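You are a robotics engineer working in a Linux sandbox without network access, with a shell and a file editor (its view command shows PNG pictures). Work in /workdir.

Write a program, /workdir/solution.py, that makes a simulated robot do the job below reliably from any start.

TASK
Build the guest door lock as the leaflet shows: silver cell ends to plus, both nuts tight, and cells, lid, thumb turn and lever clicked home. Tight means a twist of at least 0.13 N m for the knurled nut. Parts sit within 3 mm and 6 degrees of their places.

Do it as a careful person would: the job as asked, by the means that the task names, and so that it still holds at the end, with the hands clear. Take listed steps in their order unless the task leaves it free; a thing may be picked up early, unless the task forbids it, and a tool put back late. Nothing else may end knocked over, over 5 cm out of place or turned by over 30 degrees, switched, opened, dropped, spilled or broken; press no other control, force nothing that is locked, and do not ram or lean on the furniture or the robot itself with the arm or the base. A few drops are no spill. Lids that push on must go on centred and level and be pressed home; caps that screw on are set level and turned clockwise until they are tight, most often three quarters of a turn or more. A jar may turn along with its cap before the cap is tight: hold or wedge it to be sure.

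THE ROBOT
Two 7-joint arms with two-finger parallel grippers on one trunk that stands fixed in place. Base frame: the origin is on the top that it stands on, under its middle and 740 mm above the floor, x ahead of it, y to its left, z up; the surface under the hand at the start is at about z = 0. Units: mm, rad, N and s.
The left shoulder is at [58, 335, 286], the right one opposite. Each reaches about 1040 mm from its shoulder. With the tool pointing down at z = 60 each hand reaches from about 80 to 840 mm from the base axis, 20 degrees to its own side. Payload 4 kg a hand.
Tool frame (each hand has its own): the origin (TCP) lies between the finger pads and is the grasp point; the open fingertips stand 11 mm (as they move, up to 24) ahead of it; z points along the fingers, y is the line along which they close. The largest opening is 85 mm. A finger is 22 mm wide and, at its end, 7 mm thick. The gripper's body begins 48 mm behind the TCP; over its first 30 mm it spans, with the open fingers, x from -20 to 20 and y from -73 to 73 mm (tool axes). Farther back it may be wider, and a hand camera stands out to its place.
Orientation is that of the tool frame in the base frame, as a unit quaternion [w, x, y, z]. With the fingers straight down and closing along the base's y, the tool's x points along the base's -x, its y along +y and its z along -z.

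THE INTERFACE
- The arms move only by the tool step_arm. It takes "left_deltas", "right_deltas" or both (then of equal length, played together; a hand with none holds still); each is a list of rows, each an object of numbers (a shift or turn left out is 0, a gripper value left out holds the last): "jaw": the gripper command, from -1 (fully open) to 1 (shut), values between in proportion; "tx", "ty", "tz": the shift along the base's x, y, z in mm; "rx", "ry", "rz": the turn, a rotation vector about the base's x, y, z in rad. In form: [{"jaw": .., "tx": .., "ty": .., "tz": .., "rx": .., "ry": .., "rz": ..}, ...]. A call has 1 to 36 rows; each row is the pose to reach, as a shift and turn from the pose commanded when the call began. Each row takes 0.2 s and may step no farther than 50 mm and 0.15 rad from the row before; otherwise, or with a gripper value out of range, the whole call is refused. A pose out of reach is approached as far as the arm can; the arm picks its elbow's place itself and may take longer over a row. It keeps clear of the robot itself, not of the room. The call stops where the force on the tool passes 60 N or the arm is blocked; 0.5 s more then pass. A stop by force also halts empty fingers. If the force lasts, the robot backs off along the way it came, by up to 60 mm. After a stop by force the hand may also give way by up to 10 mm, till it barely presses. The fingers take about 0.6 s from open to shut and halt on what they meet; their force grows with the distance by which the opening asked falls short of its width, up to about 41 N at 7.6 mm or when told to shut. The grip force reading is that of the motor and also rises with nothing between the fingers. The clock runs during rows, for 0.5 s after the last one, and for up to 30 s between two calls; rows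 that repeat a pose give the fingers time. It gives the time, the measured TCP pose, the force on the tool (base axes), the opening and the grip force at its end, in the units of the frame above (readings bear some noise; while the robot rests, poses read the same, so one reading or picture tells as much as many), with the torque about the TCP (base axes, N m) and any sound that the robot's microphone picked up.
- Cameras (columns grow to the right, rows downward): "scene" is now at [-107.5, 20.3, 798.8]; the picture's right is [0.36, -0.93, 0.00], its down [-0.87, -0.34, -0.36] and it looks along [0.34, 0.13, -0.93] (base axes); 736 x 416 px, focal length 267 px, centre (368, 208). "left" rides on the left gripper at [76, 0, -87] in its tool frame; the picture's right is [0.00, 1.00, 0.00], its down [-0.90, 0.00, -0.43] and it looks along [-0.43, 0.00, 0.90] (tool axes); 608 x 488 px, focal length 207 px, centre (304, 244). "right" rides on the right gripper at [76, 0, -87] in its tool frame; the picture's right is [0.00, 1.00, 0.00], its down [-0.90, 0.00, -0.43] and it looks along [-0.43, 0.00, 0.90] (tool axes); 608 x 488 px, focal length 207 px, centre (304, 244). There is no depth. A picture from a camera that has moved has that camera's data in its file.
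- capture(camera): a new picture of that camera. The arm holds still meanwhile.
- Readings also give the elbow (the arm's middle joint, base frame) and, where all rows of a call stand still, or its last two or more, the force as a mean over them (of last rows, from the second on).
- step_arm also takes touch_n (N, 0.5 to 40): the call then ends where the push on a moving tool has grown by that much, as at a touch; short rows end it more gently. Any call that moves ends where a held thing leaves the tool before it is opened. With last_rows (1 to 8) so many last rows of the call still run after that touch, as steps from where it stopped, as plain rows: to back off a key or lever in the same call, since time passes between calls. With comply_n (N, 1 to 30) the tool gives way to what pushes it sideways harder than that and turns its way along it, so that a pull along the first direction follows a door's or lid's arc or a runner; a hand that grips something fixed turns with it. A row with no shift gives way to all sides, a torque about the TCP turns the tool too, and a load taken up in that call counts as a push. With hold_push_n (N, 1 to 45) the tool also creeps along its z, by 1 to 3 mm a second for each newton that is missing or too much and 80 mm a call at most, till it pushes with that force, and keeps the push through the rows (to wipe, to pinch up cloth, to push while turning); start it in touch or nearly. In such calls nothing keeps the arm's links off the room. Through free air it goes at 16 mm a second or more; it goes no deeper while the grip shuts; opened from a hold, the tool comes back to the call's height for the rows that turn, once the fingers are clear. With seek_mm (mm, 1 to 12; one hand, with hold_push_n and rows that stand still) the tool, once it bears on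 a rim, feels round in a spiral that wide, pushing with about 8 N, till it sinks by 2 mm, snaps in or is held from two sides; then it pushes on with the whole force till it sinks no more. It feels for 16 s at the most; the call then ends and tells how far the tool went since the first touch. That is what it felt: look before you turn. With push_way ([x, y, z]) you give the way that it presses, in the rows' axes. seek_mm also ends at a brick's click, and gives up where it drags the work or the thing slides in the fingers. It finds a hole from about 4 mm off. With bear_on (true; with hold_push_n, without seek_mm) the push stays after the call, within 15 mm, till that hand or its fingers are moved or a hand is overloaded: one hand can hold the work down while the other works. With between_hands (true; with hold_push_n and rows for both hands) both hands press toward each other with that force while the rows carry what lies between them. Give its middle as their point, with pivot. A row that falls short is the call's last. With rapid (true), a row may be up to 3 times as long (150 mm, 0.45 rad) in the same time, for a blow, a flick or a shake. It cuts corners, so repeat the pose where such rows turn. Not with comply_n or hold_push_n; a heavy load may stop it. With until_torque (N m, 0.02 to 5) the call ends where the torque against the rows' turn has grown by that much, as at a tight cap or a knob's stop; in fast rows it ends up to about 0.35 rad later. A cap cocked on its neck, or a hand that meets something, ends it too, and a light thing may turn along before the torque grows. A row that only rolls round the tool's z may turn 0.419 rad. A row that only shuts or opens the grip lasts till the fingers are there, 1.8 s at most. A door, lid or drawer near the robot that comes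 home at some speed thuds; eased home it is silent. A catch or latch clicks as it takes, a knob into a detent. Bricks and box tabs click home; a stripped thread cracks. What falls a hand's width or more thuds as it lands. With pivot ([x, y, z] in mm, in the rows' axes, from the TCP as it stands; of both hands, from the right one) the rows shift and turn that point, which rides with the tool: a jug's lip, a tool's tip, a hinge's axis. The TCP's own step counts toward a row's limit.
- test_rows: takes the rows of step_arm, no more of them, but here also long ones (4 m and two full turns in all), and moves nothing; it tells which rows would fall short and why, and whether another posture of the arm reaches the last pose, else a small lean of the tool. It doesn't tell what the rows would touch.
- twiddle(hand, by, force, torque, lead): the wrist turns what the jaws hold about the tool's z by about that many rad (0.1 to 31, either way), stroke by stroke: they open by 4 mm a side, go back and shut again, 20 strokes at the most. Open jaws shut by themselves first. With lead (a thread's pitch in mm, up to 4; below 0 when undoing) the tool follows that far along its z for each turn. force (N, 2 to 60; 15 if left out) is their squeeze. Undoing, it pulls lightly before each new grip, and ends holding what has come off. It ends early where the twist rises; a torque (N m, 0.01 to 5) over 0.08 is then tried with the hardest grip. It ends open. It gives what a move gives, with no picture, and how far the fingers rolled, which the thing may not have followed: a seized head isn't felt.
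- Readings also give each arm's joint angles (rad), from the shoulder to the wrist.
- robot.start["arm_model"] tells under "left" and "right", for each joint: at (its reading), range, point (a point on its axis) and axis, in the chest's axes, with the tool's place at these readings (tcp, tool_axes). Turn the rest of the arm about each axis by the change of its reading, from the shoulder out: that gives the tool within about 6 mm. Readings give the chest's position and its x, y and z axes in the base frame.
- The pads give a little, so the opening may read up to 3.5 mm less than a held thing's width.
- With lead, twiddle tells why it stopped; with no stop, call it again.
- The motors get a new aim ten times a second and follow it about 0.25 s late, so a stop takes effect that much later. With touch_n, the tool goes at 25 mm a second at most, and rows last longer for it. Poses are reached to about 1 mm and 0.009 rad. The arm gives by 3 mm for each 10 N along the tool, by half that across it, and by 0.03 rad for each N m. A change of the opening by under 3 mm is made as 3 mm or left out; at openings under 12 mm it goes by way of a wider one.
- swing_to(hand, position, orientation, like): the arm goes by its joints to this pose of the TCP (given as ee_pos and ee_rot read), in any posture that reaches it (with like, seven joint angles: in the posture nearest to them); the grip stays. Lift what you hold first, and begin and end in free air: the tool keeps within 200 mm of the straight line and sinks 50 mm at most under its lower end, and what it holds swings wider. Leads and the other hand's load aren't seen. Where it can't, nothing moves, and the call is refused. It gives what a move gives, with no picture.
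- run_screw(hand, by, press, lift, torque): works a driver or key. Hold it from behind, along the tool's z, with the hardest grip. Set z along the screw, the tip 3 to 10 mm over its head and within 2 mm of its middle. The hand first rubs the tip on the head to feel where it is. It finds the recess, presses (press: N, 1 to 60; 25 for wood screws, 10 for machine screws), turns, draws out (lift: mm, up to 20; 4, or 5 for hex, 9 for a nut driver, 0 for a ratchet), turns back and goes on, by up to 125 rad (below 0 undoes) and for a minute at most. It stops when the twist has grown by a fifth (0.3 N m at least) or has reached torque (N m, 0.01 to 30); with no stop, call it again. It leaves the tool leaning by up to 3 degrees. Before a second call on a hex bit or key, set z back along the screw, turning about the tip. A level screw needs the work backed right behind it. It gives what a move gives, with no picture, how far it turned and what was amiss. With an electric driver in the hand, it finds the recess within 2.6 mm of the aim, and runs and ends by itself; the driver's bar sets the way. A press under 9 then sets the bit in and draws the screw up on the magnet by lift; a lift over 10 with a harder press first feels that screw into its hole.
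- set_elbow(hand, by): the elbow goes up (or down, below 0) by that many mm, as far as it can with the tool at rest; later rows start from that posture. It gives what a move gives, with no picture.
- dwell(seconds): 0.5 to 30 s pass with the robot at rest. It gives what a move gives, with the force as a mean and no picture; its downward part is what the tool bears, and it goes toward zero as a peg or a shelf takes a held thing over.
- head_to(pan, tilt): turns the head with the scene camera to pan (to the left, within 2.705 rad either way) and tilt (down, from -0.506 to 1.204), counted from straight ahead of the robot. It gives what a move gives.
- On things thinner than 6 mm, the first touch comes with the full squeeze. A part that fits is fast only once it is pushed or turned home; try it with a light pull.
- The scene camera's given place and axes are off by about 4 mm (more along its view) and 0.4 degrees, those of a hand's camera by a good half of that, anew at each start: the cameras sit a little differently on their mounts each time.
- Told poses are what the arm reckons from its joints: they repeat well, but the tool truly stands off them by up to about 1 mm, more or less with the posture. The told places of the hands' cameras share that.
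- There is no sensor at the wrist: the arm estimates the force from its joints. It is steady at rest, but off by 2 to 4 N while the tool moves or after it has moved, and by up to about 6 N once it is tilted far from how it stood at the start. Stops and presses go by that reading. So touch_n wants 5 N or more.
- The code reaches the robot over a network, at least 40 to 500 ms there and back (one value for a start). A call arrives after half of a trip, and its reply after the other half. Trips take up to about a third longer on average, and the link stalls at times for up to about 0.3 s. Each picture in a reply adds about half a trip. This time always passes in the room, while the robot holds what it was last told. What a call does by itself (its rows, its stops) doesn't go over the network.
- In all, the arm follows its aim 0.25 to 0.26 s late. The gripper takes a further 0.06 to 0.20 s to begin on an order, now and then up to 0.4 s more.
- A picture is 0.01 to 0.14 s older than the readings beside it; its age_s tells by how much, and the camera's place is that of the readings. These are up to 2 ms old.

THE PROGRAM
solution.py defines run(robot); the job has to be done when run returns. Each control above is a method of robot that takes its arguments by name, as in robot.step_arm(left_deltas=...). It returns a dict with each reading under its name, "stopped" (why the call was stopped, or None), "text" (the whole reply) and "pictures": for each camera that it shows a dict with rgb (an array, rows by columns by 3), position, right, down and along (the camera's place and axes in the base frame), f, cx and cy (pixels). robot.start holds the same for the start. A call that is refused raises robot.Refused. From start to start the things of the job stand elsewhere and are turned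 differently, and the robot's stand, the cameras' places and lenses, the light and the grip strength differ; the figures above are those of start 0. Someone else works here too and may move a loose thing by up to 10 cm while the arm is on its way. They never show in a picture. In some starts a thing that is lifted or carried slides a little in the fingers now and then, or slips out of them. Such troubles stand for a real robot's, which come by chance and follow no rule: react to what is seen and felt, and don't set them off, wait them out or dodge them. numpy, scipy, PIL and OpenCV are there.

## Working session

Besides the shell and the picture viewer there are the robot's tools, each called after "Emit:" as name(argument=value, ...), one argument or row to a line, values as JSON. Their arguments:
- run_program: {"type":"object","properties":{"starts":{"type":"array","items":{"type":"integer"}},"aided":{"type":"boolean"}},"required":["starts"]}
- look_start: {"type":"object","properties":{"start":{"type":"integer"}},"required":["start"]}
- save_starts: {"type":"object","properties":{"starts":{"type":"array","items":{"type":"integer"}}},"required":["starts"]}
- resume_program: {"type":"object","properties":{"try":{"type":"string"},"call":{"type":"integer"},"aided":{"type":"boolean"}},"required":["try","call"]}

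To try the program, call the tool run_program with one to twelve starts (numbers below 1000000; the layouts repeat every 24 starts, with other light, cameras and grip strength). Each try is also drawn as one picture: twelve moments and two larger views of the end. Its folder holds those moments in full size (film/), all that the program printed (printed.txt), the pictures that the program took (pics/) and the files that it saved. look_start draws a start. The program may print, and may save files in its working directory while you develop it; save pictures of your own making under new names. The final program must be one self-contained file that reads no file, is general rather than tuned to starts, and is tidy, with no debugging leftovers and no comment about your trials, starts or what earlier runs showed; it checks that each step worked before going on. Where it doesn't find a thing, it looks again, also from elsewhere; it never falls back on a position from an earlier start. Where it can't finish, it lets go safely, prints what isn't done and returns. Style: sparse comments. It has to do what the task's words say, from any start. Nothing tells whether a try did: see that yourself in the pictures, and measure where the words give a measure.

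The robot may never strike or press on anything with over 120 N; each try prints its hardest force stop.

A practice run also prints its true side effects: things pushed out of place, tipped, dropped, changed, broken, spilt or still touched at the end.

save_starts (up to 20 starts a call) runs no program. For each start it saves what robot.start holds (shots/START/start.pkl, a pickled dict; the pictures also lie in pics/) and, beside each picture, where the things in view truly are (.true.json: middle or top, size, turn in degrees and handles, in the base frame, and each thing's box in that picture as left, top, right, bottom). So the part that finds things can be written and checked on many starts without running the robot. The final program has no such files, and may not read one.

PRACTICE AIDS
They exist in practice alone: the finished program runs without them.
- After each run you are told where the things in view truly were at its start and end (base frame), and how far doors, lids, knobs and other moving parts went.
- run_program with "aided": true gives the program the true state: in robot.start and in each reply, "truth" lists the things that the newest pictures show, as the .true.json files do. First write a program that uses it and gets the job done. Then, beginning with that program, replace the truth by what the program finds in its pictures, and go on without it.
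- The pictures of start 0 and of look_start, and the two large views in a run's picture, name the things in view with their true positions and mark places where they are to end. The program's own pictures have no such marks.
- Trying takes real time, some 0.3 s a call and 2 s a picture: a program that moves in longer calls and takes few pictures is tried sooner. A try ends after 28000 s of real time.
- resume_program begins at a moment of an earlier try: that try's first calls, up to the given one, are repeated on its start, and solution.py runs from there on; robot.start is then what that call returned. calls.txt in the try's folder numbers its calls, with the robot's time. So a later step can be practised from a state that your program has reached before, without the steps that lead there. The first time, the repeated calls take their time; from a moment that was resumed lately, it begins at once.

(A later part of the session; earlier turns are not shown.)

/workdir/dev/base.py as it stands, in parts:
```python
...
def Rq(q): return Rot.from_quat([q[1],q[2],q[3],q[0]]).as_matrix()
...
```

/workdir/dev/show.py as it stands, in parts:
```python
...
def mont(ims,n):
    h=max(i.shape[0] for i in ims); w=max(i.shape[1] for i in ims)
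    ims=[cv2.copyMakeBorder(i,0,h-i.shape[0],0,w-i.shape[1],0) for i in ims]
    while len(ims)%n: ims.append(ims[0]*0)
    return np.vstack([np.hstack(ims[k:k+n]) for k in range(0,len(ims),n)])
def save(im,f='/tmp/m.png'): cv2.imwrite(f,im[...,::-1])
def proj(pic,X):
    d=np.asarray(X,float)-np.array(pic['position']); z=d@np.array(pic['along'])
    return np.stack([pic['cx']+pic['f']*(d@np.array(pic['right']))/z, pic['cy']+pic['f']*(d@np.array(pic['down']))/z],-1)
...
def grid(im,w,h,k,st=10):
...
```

Emit:
run_program(
  starts=[0],
)

```text
start 0: the program ran to its end; ended at 96 s after 92 calls; force stops 0; side effects: none; picture: runs/006_start0/film.png
truly, at the start (base frame, mm): spring cassette middle [413.0, 304.0, 7.0], turned 92.0 degrees; lock circuit board middle [112.0, 153.0, 7.0], turned 43.0 degrees; square spindle middle [477.0, 405.0, 41.0], turned -93.0 degrees; brass tailpiece middle [474.0, 355.0, 34.0], turned -93.0 degrees; cell holder middle [216.0, 415.0, 7.0], turned 88.0 degrees; lock cover middle [484.0, 9.0, 13.0], turned 59.0 degrees; lock cell middle [279.0, 596.0, 7.0], turned 92.0 degrees; lock cell middle [381.0, 404.0, 7.0], turned -149.0 degrees; lock cell middle [147.0, 290.0, 7.0], turned 30.0 degrees; lock cell middle [231.0, 278.0, 7.0], turned -139.0 degrees; knurled nut middle [596.0, -234.0, 7.0], turned 86.0 degrees; battery lid middle [308.0, -367.0, 13.0], turned -104.0 degrees; thumb turn middle [370.0, -205.0, 11.0], turned 7.0 degrees; door lever middle [115.0, -152.0, 11.0], turned -108.0 degrees; leaflet middle [673.0, 87.0, 133.0], turned -90.0 degrees; lever rest middle [495.0, -200.0, 20.0], turned 180.0 degrees
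truly, at the end (base frame, mm): spring cassette middle [413.0, 304.0, 7.0], turned 92.0 degrees; lock circuit board middle [112.0, 153.0, 7.0], turned 43.0 degrees; square spindle middle [477.0, 405.0, 41.0], turned -93.0 degrees; cell holder middle [216.0, 415.0, 7.0], turned 88.0 degrees; lock cover middle [484.0, 9.0, 13.0], turned 59.0 degrees; lock cell middle [279.0, 596.0, 7.0], turned 92.0 degrees; lock cell middle [381.0, 404.0, 7.0], turned -149.0 degrees; lock cell middle [147.0, 290.0, 7.0], turned 30.0 degrees; lock cell middle [231.0, 278.0, 7.0], turned -139.0 degrees; knurled nut middle [274.0, -149.0, 7.0], turned 15.0 degrees; knurled nut middle [596.0, -234.0, 7.0], turned 86.0 degrees; battery lid middle [308.0, -367.0, 13.0], turned -104.0 degrees; thumb turn middle [370.0, -205.0, 11.0], turned 7.0 degrees; door lever middle [115.0, -152.0, 11.0], turned -108.0 degrees; lever rest middle [495.0, -200.0, 20.0], turned 180.0 degrees; leaflet middle [673.0, 87.0, 133.0], turned -90.0 degrees
.0, [429.7, -439.9, 32.1], [0.7, 0.8, -2.1], 42.0, 0.1, None)
(39.2, [430.6, -439.8, 22.6], [0.0, -0.9, -0.2], 42.3, 0.1, "stopped in row 7 (right hand): the force on the tool changed by as much as was asked; the commanded pose now lies on the row's line, as far along as the tool got")
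(40.4, [430.6, -439.8, 22.6], [0.1, -0.9, -0.6], 42.3, 0.1, None)
(41.1, [429.9, -440.2, 32.1], [2.0, -1.1, -1.6], 42.3, 0.1, None)
jaw 0.5 (44.3, [430.0, -440.3, 32.0], [1.9, -1.1, -1.6], 21.3, 0.0, None)
(46.3, [429.7, -440.4, 24.5], [0.6, 1.5, 0.4], 21.3, 0.0, "stopped in row 6 (right hand): the force on the tool changed by as much as was asked; the commanded pose now lies on the row's line, as far along as the tool got")
(47.4, [429.8, -440.4, 24.5], [0.7, 1.3, -0.1], 21.3, 0.1, None)
(48.2, [430.3, -439.2, 32.2], [-0.9, -0.3, -1.1], 21.3, 0.1, None)
jaw 0.8 (51.1, [429.4, -439.9, 32.2], [-0.2, 0.0, -1.4], 8.4, 0.1, None)
(52.9, [429.6, -440.4, 24.7], [1.2, 0.2, 2.1], 8.4, 0.1, "stopped in row 5 (right hand): the force on the tool changed by as much as was asked; the commanded pose now lies on the row's line, as far along as the tool got")
(54.0, [429.8, -440.5, 24.7], [1.3, 0.0, 1.7], 8.4, 0.1, None)
(54.9, [429.4, -439.1, 31.8], [-0.6, -0.1, -0.9], 8.4, 0.0, None)
jaw 1 (58.1, [430.1, -440.7, 32.0], [0.0, 0.1, -1.3], 0.0, 33.6, None)
(60.1, [430.1, -440.6, 24.4], [1.3, -0.1, 0.2], 0.0, 32.6, "stopped in row 6 (right hand): the force on the tool changed by as much as was asked; the commanded pose now lies on the row's line, as far along as the tool got")
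(61.2, [430.2, -440.6, 24.5], [1.2, -0.1, -0.1], 0.0, 33.3, None)
(62.0, [430.6, -439.9, 31.4], [0.2, 0.2, -1.2], 0.0, 32.9, None)
time: 62.0
left_ee_pos: [349.7, 450.0, 300.1]
left_ee_rot: [-0.001, 0.479, 0.878, 0.0]
left_contact_force: [1.0, 0.7, -0.5]
left_torque: [-0.06, 0.16, 0.01]
left_opening: 85.1
left_finger_force: 0.0
left_joint angles: [-0.197, 0.031, 0.206, 1.854, -0.005, 1.26, -1.738]
left_elbow: [72.9, 338.1, 705.9]
right_ee_pos: [430.6, -439.9, 31.4]
right_ee_rot: [-0.001, 0.708, 0.706, 0.002]
right_contact_force: [0.2, 0.2, -1.2]
right_torque: [-0.16, 0.04, -0.13]
right_opening: 0.0
right_finger_force: 32.9
right_joint angles: [-0.094, 0.646, 0.281, 2.065, -0.377, 0.48, 2.225]
right_elbow: [313.1, -359.0, 621.1]
right joints allow a turn about the tool's z of: [6.109, -2.269]
chest position: [0.0, -0.1, 285.8]
chest axes: [[1.0, 0.0, 0.0], [0.0, 1.0, 0.0], [0.0, 0.0, 1.0]]
head pan, tilt: [0.368, 1.201]
```

```bash
cd /workdir; d=$(ls -d runs/* | tail -1); head -c 7500 $d/printed.txt;  python3 - <<EOF
import sys; sys.path.insert(0,'dev')
from show import *
L=pickle.load(open('$d/log.pkl','rb'))
save(mont([l['pic']['rgb'] for l in L[1:]],4))
EOF
```

```text
{'stopped': None, 'text': 'right hand would fall short: row 2, 3, 5 (row 2: joint 4 at its end (1 is at the shoulder); short by 93.0 mm and 0.0 rad; no clear posture reaches the last pose from here; it does with the tool turned by [-0.367, 0.367, 0.0] rad about the base axes)', 'right hand would fall short': 'row 2, 3, 5 (row 2: joint 4 at its end (1 is at the shoulder); short by 93.0 mm and 0.0 rad; no clear posture reaches the last pose from here; it does with the tool turned by [-0.367, 0.367, 0.0] rad about the base axes)', 'pictures': {}}
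{'stopped': None, 'text': 'every row is in reach', 'every row is in reach': '', 'pictures': {}}
{'stopped': None, 'text': 'every row is in reach', 'every row is in reach': '', 'pictures': {}}
(5.5, [429.4, -420.6, 150.0], [0.6, 0.0, 0.0], 85.1, 0.0, None)
(6.6, [430.3, -420.2, 149.8], [-0.2, 0.4, -0.2], 85.1, 0.0, None)
(7.7, [430.4, -420.2, 149.8], [-0.2, 0.3, -0.2], 85.1, 0.0, None)
(8.8, [430.4, -420.2, 149.8], [-0.3, 0.3, -0.2], 85.1, 0.0, None)
0.2 (9.6, [430.4, -420.2, 149.8], [-0.3, 0.3, -0.2], 85.1, 0.1, None)
0.2 (10.4, [430.4, -420.2, 149.8], [-0.2, 0.2, -0.2], 85.1, 0.1, None)
0.2 (11.2, [430.4, -420.2, 149.8], [-0.3, 0.3, -0.2], 85.1, 0.1, None)
-0.2 (12.1, [430.4, -420.2, 149.8], [-0.3, 0.3, -0.2], 85.1, 0.1, None)
-0.2 (12.8, [430.4, -420.2, 149.8], [-0.3, 0.3, -0.2], 85.1, 0.1, None)
0.5 (13.7, [430.4, -420.2, 149.8], [-0.3, 0.2, -0.1], 85.1, 0.0, None)
-0.5 (14.5, [430.4, -420.2, 149.8], [-0.3, 0.2, -0.1], 85.1, 0.1, None)
1 (15.3, [431.4, -419.7, 149.9], [-0.1, 0.3, 0.0], 85.1, 0.1, None)
-1 (16.1, [430.2, -420.2, 149.6], [1.6, -0.2, 0.4], 85.1, 0.0, None)
2 (16.9, [431.7, -419.5, 149.9], [0.9, 0.8, 0.4], 85.1, 0.0, None)
{'stopped': None, 'text': 'taken', 'taken': ''}
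jaw -1 (21.3, [430.5, -440.7, 32.5], [0.1, -0.2, -1.0], 85.1, 0.1, None)
(24.6, [430.8, -440.6, 11.2], [0.1, -0.7, 0.9], 85.1, 0.1, "stopped in row 13 (right hand): the force on the tool changed by as much as was asked; the commanded pose now lies on the row's line, as far along as the tool got")
(25.7, [430.9, -440.6, 11.2], [0.2, -0.9, 0.6], 85.1, 0.4, None)
(26.5, [429.5, -440.4, 32.3], [0.2, 0.1, -1.1], 85.1, 0.1, None)
jaw -0.5 (29.4, [430.4, -439.5, 31.8], [0.4, -0.4, -0.9], 64.1, 0.2, None)
(32.0, [430.3, -439.9, 18.3], [-0.3, -1.0, 0.7], 64.4, 0.3, "stopped in row 9 (right hand): the force on the tool changed by as much as was asked; the commanded pose now lies on the row's line, as far along as the tool got")
(33.1, [430.3, -439.9, 18.3], [-0.2, -1.1, 0.4], 64.4, 0.3, None)
(33.9, [429.5, -439.9, 32.0], [0.8, 0.5, -1.6], 64.1, 0.1, None)
jaw 0 (37.0, [429.7, -439.9, 32.1], [0.7, 0.8, -2.1], 42.0, 0.1, None)
(39.2, [430.6, -439.8, 22.6], [0.0, -0.9, -0.2], 42.3, 0.1, "stopped in row 7 (right hand): the force on the tool changed by as much as was asked; the commanded pose now lies on the row's line, as far along as the tool got")
(40.4, [430.6, -439.8, 22.6], [0.1, -0.9, -0.6], 42.3, 0.1, None)
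(41.1, [429.9, -440.2, 32.1], [2.0, -1.1, -1.6], 42.3, 0.1, None)
jaw 0.5 (44.3, [430.0, -440.3, 32.0], [1.9, -1.1, -1.6], 21.3, 0.0, None)
(46.3, [429.7, -440.4, 24.5], [0.6, 1.5, 0.4], 21.3, 0.0, "stopped in row 6 (right hand): the force on the tool changed by as much as was asked; the commanded pose now lies on the row's line, as far along as the tool got")
(47.4, [429.8, -440.4, 24.5], [0.7, 1.3, -0.1], 21.3, 0.1, None)
(48.2, [430.3, -439.2, 32.2], [-0.9, -0.3, -1.1], 21.3, 0.1, None)
jaw 0.8 (51.1, [429.4, -439.9, 32.2], [-0.2, 0.0, -1.4], 8.4, 0.1, None)
(52.9, [429.6, -440.4, 24.7], [1.2, 0.2, 2.1], 8.4, 0.1, "stopped in row 5 (right hand): the force on the tool changed by as much as was asked; the commanded pose now lies on the row's line, as far along as the tool got")
(54.0, [429.8, -440.5, 24.7], [1.3, 0.0, 1.7], 8.4, 0.1, None)
(54.9, [429.4, -439.1, 31.8], [-0.6, -0.1, -0.9], 8.4, 0.0, None)
jaw 1 (58.1, [430.1, -440.7, 32.0], [0.0, 0.1, -1.3], 0.0, 33.6, None)
(60.1, [430.1, -440.6, 24.4], [1.3, -0.1, 0.2], 0.0, 32.6, "stopped in row 6 (right hand): the force on the tool changed by as much as was asked; the commanded pose now lies on the row's line, as far along as the tool got")
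(61.2, [430.2, -440.6, 24.5], [1.2, -0.1, -0.1], 0.0, 33.3, None)
(62.0, [430.6, -439.9, 31.4], [0.2, 0.2, -1.2], 0.0, 32.9, None)
time: 62.0
left_ee_pos: [349.7, 450.0, 300.1]
left_ee_rot: [-0.001, 0.479, 0.878, 0.0]
left_contact_force: [1.0, 0.7, -0.5]
left_torque: [-0.06, 0.16, 0.01]
left_opening: 85.1
left_finger_force: 0.0
left_joint angles: [-0.197, 0.031, 0.206, 1.854, -0.005, 1.26, -1.738]
left_elbow: [72.9, 338.1, 705.9]
right_ee_pos: [430.6, -439.9, 31.4]
right_ee_rot: [-0.001, 0.708, 0.706, 0.002]
right_contact_force: [0.2, 0.2, -1.2]
right_torque: [-0.16, 0.04, -0.13]
right_opening: 0.0
right_finger_force: 32.9
right_joint angles: [-0.094, 0.646, 0.281, 2.065, -0.377, 0.48, 2.225]
right_elbow: [313.1, -359.0, 621.1]
right joints allow a turn about the tool's z of: [6.109, -2.269]
chest position: [0.0, -0.1, 285.8]
chest axes: [[1.0, 0.0, 0.0], [0.0, 1.0, 0.0], [0.0, 0.0, 1.0]]
head pan, tilt: [0.368, 1.201]
```

View /tmp/m.png

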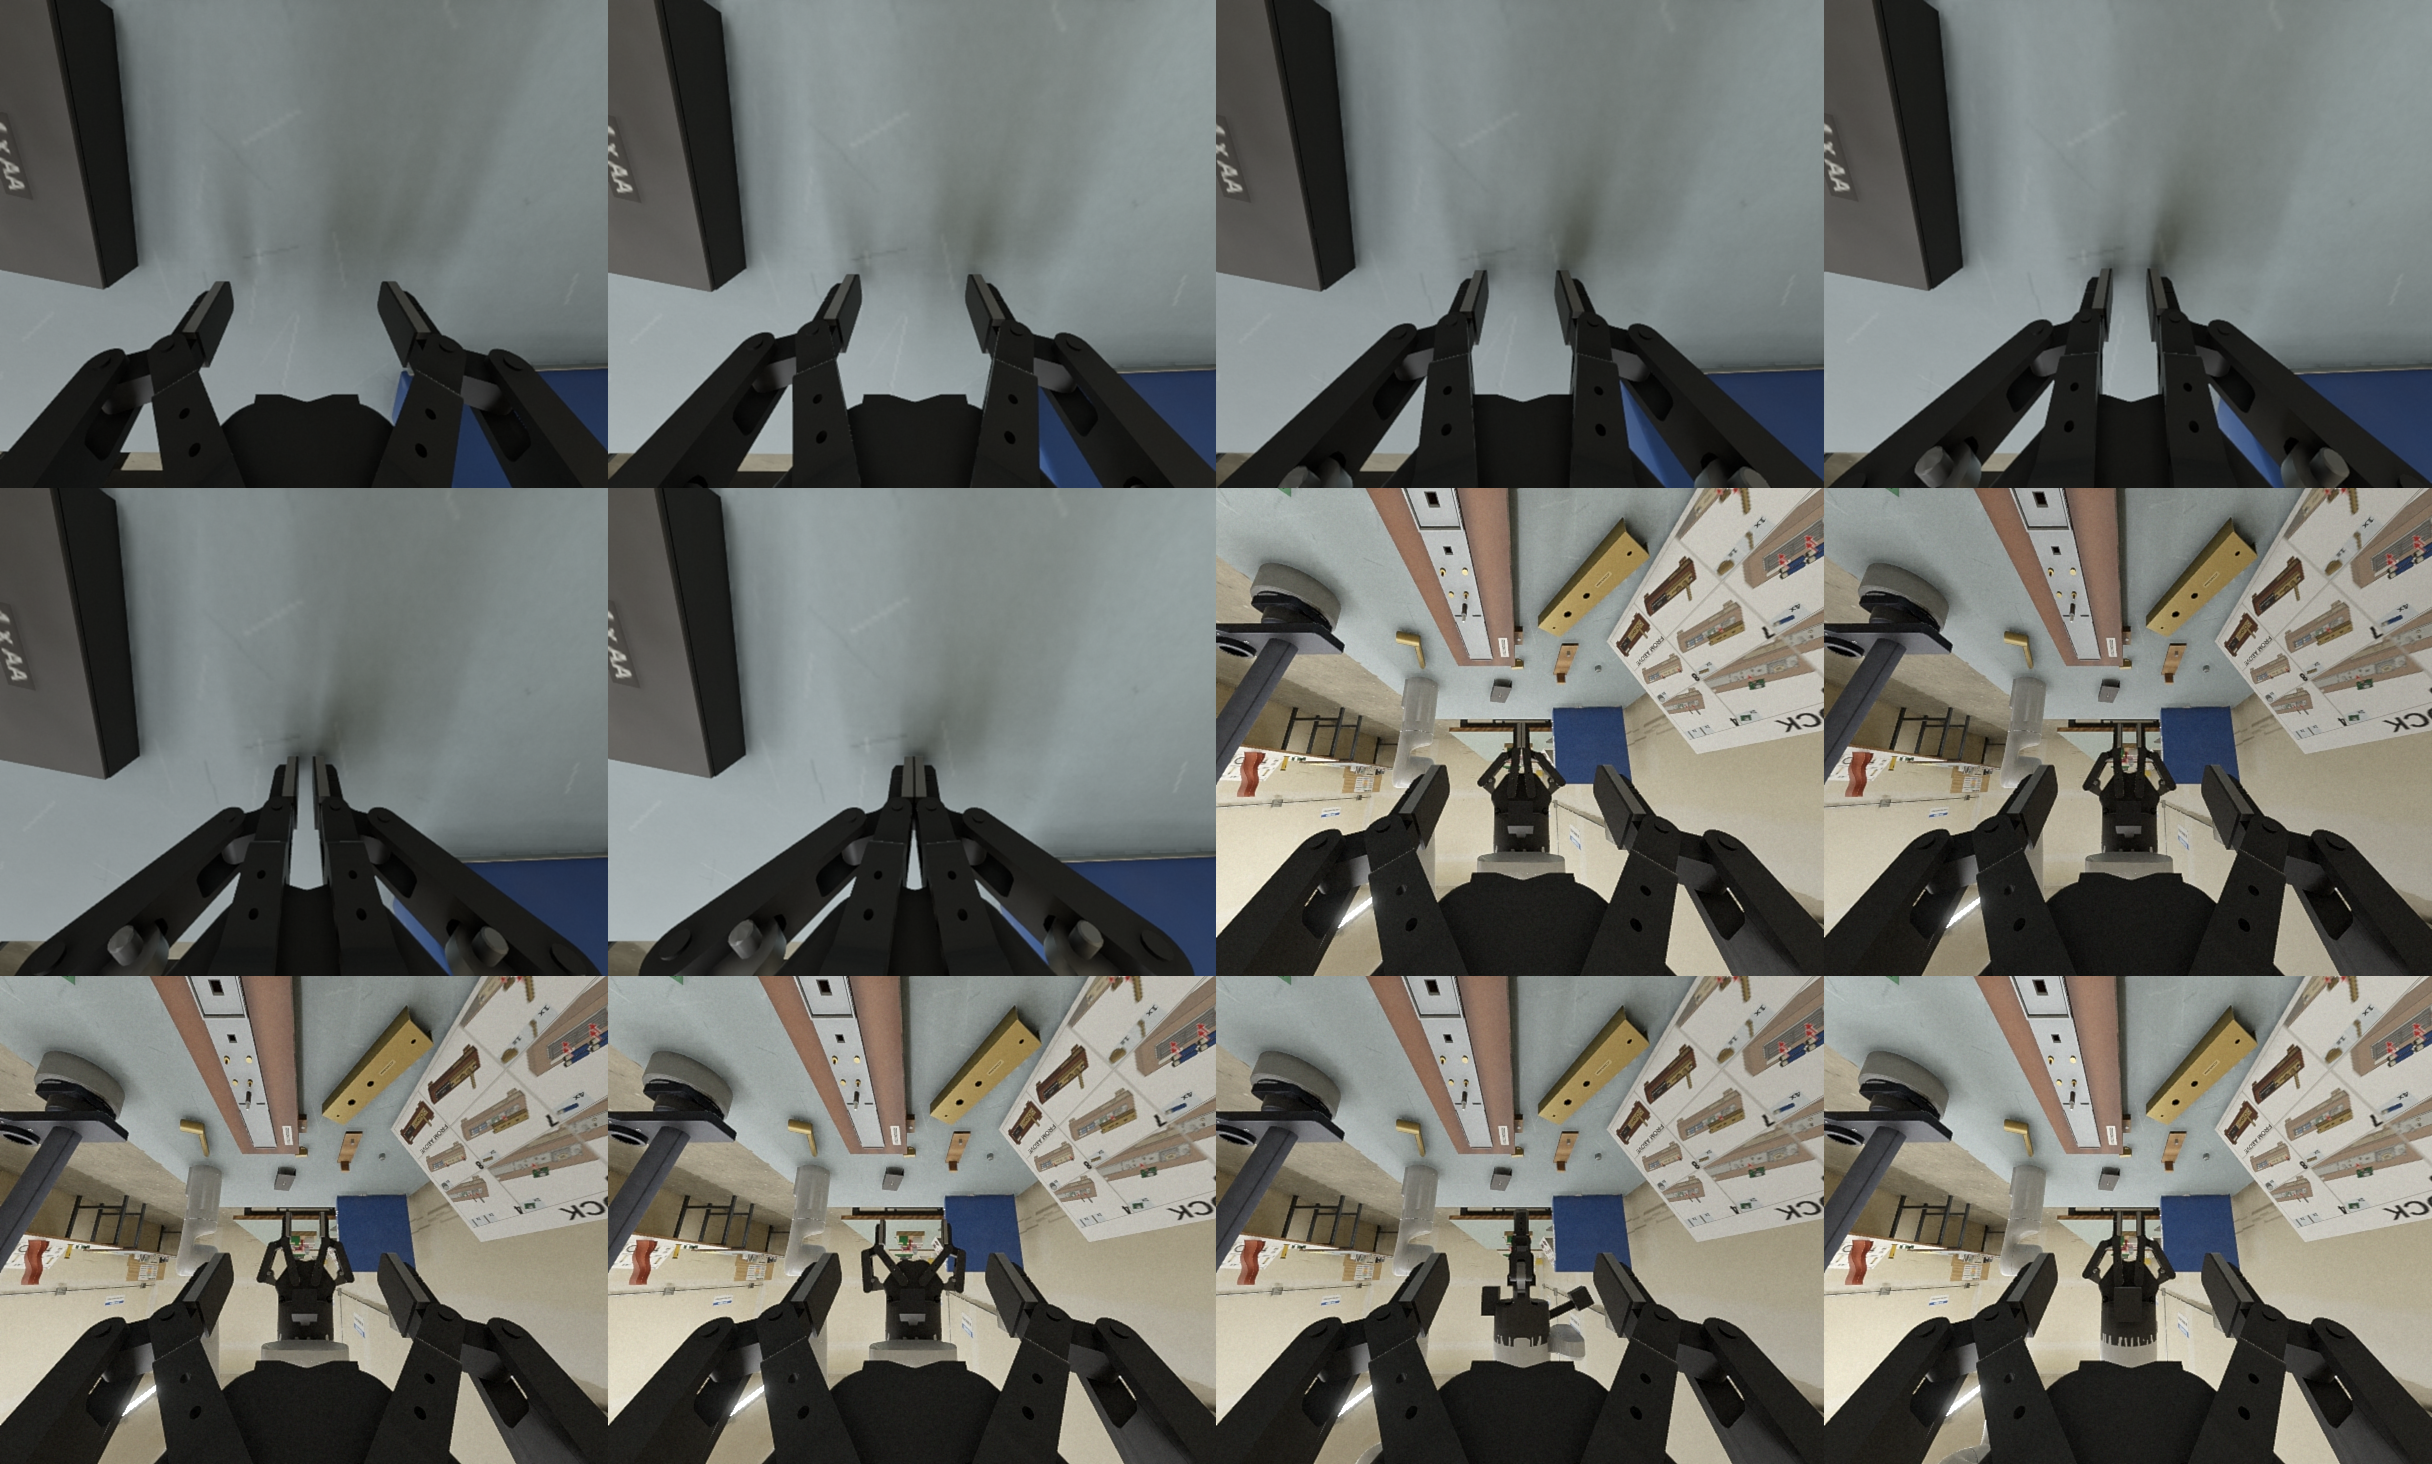

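```bash
cd /workdir; cat >> dev/show.py <<'EOF'
def plane(pic,o,ex,ey,w,h,k):
    xs=(np.arange(int(w*k))+.5)/k-w/2; ys=h/2-(np.arange(int(h*k))+.5)/k
    X,Y=np.meshgrid(xs,ys)
    P=np.asarray(o)+X[...,None]*ex+Y[...,None]*ey
    uv=(proj(pic,P)-.5).astype('f4')
    return cv2.remap(pic['rgb'],uv[...,0],uv[...,1],cv2.INTER_CUBIC)
EOF
python3 - <<'EOF'
import sys; sys.path.insert(0,'dev')
from show import *
from base import *
L=pickle.load(open('runs/006_start0/log.pkl','rb'))
ims=[]
for i,l in enumerate(L[7:12]):
    R=Rq(l['last']['right_ee_rot']); p=np.array(l['last']['right_ee_pos'])
    im=plane(l['pic'],p-80*R[:,2],R[:,1] if i<4 else R[:,0],-R[:,2],200,240,2.5)
    im=(255*(im/255.)**.5).astype('u1')
    ims.append(grid(im,200,240,2.5))
save(mont(ims,3))
EOF
```

```text
(no output)
```

View /tmp/m.png

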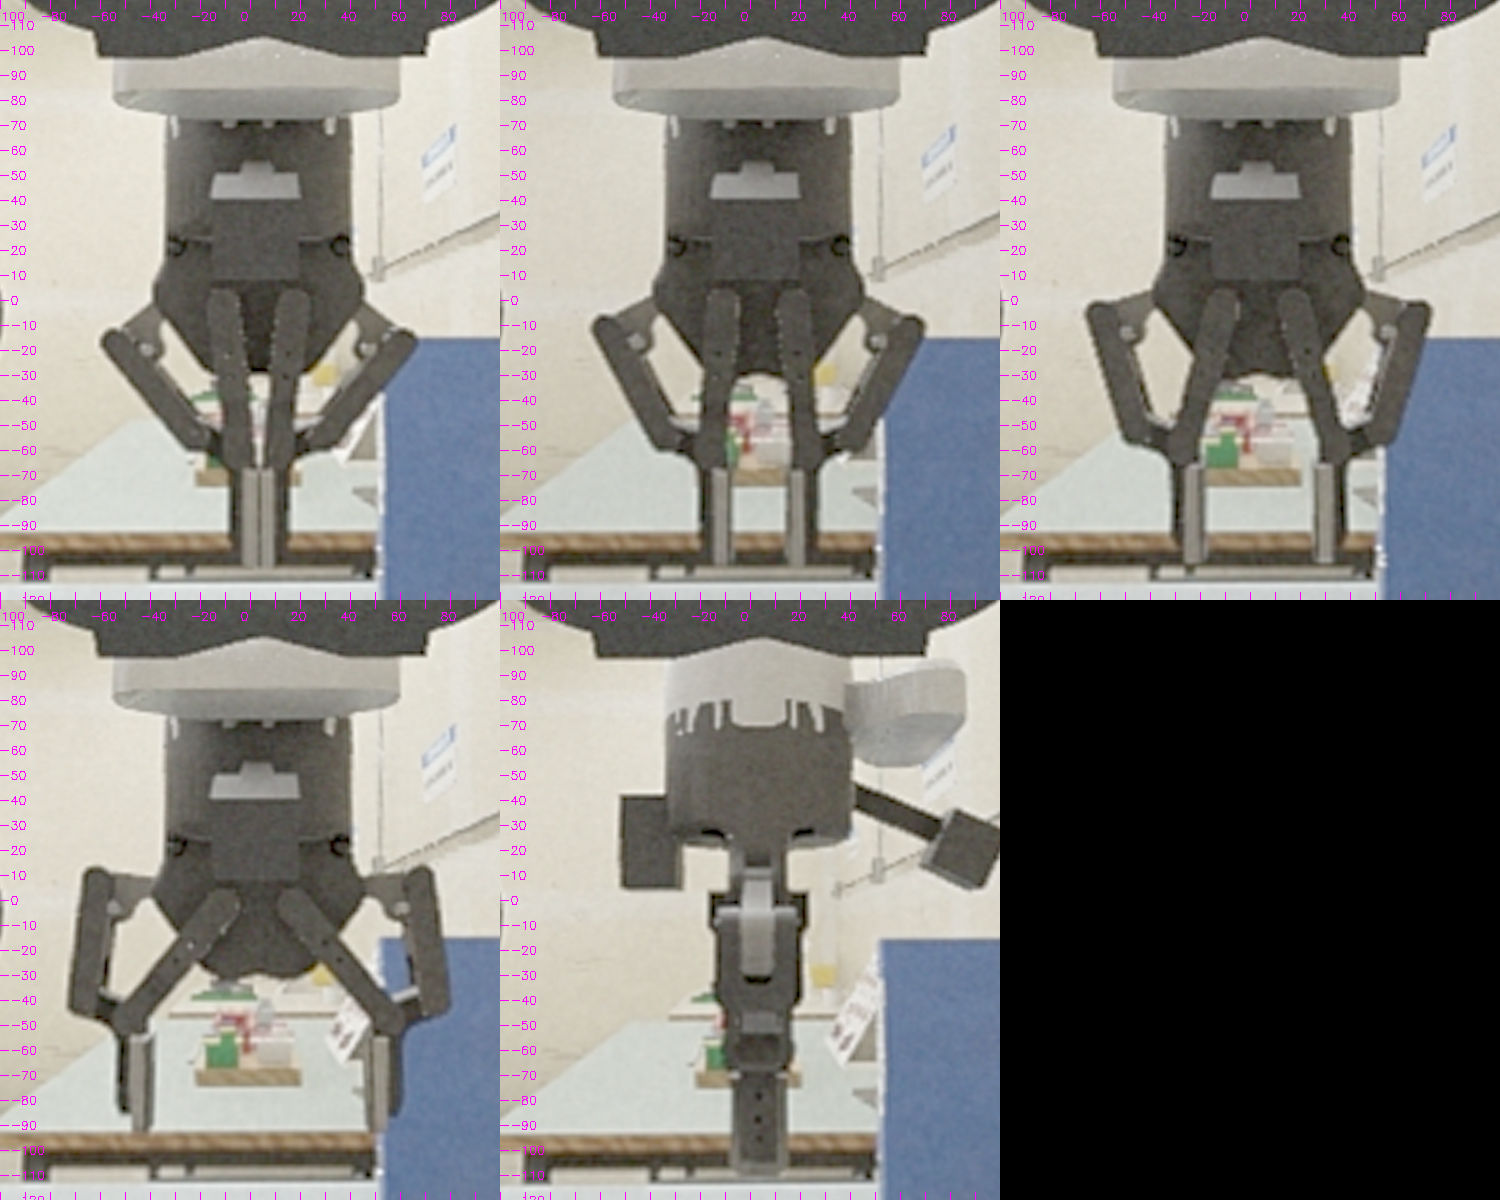

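```bash
cd /workdir; python3 - <<'EOF'
import sys; sys.path.insert(0,'dev')
from show import *
from base import *
np.set_printoptions(precision=4,suppress=True)
for s in range(12):
    S=pickle.load(open(f'shots/{s}/start.pkl','rb'))
    for h in('left','right'):
        R=Rq(S[h+'_ee_rot']); p=S['pictures'][h]
        print(s,h,R.T@(np.array(p['position'])-S[h+'_ee_pos']),R.T@p['along'],p['f'],p['rgb'].shape,S['pictures']['scene']['f'],S['arm_model'][h]['point'][0],S['chest position'])
EOF
```

```text
0 left [ 74.5   1.2 -86. ] [-0.4297 -0.0001  0.903 ] 206.9 (488, 608, 3) 266.9 [60.0, 330.0, -128.3] [0.0, -0.1, 285.8]
0 right [ 74.9064   0.9252 -87.2979] [-0.4298 -0.0005  0.9029] 206.9 (488, 608, 3) 266.9 [60.0, -330.0, -128.3] [0.0, -0.1, 285.8]
1 left [ 74.7  -0.7 -86.6] [-0.4303  0.      0.9027] 206.9 (488, 608, 3) 310.5 [60.0, 330.0, -128.3] [0.0, -0.0, 285.9]
1 right [ 74.8741  -0.0496 -86.9504] [-0.4316  0.0006  0.902 ] 206.9 (488, 608, 3) 310.5 [60.0, -330.0, -128.3] [0.0, -0.0, 285.9]
2 left [ 76.8  -1.  -86.3] [-0.4297 -0.0019  0.903 ] 206.9 (488, 608, 3) 254.4 [60.0, 330.0, -128.3] [-0.1, 0.0, 285.9]
2 right [ 76.2     -0.9256 -87.202 ] [-0.4292 -0.0023  0.9032] 206.9 (488, 608, 3) 254.4 [60.0, -330.0, -128.3] [-0.1, 0.0, 285.9]
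3 left [ 76.827    1.327  -86.5567] [-0.4289  0.      0.9034] 206.9 (488, 608, 3) 325.2 [60.0, 330.0, -128.3] [0.0, -0.2, 285.9]
3 right [ 77.    0.8 -87. ] [-0.4304 -0.0009  0.9027] 206.9 (488, 608, 3) 325.2 [60.0, -330.0, -128.3] [0.0, -0.2, 285.9]
4 left [ 74.6   1.5 -86.1] [-0.4296  0.0008  0.9031] 206.9 (488, 608, 3) 316.0 [60.0, 330.0, -128.3] [0.2, -0.0, 285.8]
4 right [ 75.3   1.7 -87.2] [-0.4297 -0.0001  0.903 ] 206.9 (488, 608, 3) 316.0 [60.0, -330.0, -128.3] [0.2, -0.0, 285.8]
5 left [ 76.4   0.7 -86.5] [-0.4308 -0.0006  0.9025] 206.9 (488, 608, 3) 323.6 [60.0, 330.0, -128.3] [0.1, 0.1, 285.8]
5 right [ 76.5   0.6 -87.3] [-0.4304 -0.0005  0.9026] 206.9 (488, 608, 3) 323.6 [60.0, -330.0, -128.3] [0.1, 0.1, 285.8]
6 left [ 75.9  -1.1 -86.4] [-0.4317 -0.0009  0.902 ] 206.9 (488, 608, 3) 307.8 [60.0, 330.0, -128.3] [-0.1, -0.1, 285.7]
6 right [ 75.3256  -0.5256 -87.2521] [-0.4318 -0.0021  0.902 ] 206.9 (488, 608, 3) 307.8 [60.0, -330.0, -128.3] [-0.1, -0.1, 285.7]
7 left [ 74.8009  -0.3504 -86.6   ] [-0.4289  0.0009  0.9033] 206.9 (488, 608, 3) 260.2 [60.0, 330.0, -128.3] [-0.0, 0.1, 285.7]
7 right [ 74.6995  -0.3494 -87.1   ] [-0.4296  0.0018  0.9031] 206.9 (488, 608, 3) 260.2 [60.0, -330.0, -128.3] [-0.0, 0.1, 285.7]
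8 left [ 76.9012  -0.5462 -86.7   ] [-0.4308  0.0017  0.9024] 206.9 (488, 608, 3) 316.4 [60.0, 330.0, -128.3] [0.1, -0.0, 285.8]
8 right [ 76.3  -0.6 -87. ] [-0.4315  0.0012  0.9021] 206.9 (488, 608, 3) 316.4 [60.0, -330.0, -128.3] [0.1, -0.0, 285.8]
9 left [ 77.528    0.228  -86.0559] [-0.4295  0.0005  0.9032] 206.9 (488, 608, 3) 257.2 [60.0, 330.0, -128.3] [-0.1, 0.1, 285.8]
9 right [ 77.1  -0.5 -87.2] [-0.43    0.0004  0.9029] 206.9 (488, 608, 3) 257.2 [60.0, -330.0, -128.3] [-0.1, 0.1, 285.8]
10 left [ 75.1  -1.4 -86.4] [-0.4301 -0.0008  0.9028] 206.9 (488, 608, 3) 290.8 [60.0, 330.0, -128.3] [0.1, 0.1, 285.9]
10 right [ 75.1  -1.  -87.2] [-0.4294  0.0001  0.9031] 206.9 (488, 608, 3) 290.8 [60.0, -330.0, -128.3] [0.1, 0.1, 285.9]
11 left [ 76.3   1.2 -86.5] [-0.4308  0.0011  0.9025] 206.9 (488, 608, 3) 303.7 [60.0, 330.0, -128.3] [-0.1, -0.1, 285.8]
11 right [ 76.8   0.8 -87.1] [-0.4311  0.0014  0.9023] 206.9 (488, 608, 3) 303.7 [60.0, -330.0, -128.3] [-0.1, -0.1, 285.8]
```

```bash
cd /workdir; python3 - <<'EOF'
import sys; sys.path.insert(0,'dev')
from show import *
from base import *
np.set_printoptions(precision=3,suppress=True,linewidth=150)
L=pickle.load(open('runs/005_start0/log.pkl','rb'))
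for h in('left','right'):
    A=[];b=[];W=[]
    for l in L:
        if l['h']!=h: continue
        R=Rq(l['rot']); p=l['pic']
        A.append(np.c_[R[:,:2],np.eye(3)]); b.append(np.array(p['position'])-l['pos'])
        Rc=np.array([p['right'],p['down'],p['along']]).T
        a=np.arcsin(.43); M=np.array([[0,1,0],[-np.cos(a),0,-np.sin(a)],[-np.sin(a),0,np.cos(a)]]).T
        w=Rot.from_matrix(Rc@M.T@R.T).as_rotvec()*1000; W.append(np.r_[w,R.T@w])
    x=np.linalg.lstsq(np.vstack(A),np.hstack(b),rcond=None)[0]; print(h,x,(np.vstack(A)@x-np.hstack(b)).reshape(-1,3).std(0)); print(np.mean(W,0),np.std(W,0))
L=pickle.load(open('runs/006_start0/log.pkl','rb'))
for l in L:
    h=l['h']; R=Rq(l['last'][h+'_ee_rot']); p=l['pic']
    print(h,np.array(p['position'])-l['last'][h+'_ee_pos']-R@[75.8,0,-87])
EOF
```

```text
left [75.65   0.118  1.454  1.169 86.192] [0.353 0.391 0.12 ]
[-1.329  0.209  2.172 -0.259 -0.652 -2.17 ] [1.081 1.022 1.294 1.117 1.513 1.296]
right [75.76   0.052  0.807  1.092 87.332] [0.271 0.301 0.19 ]
[-0.988  0.348  2.053 -0.061 -0.398 -2.053] [1.026 0.783 1.084 1.159 1.122 1.083]
right [0.637 0.8   0.3  ]
right [0.786 1.047 0.186]
right [0.786 1.147 0.386]
right [0.586 1.347 0.286]
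right [0.286 1.247 0.486]
right [0.509 1.47  0.179]
right [ 0.709  1.17  -0.121]
left [ 1.435  1.024 -0.372]
left [ 1.435  1.024 -0.372]
left [ 1.435  1.024 -0.372]
left [ 1.435  1.024 -0.372]
left [ 1.435  1.024 -0.372]
left [ 1.435  1.024 -0.372]
```

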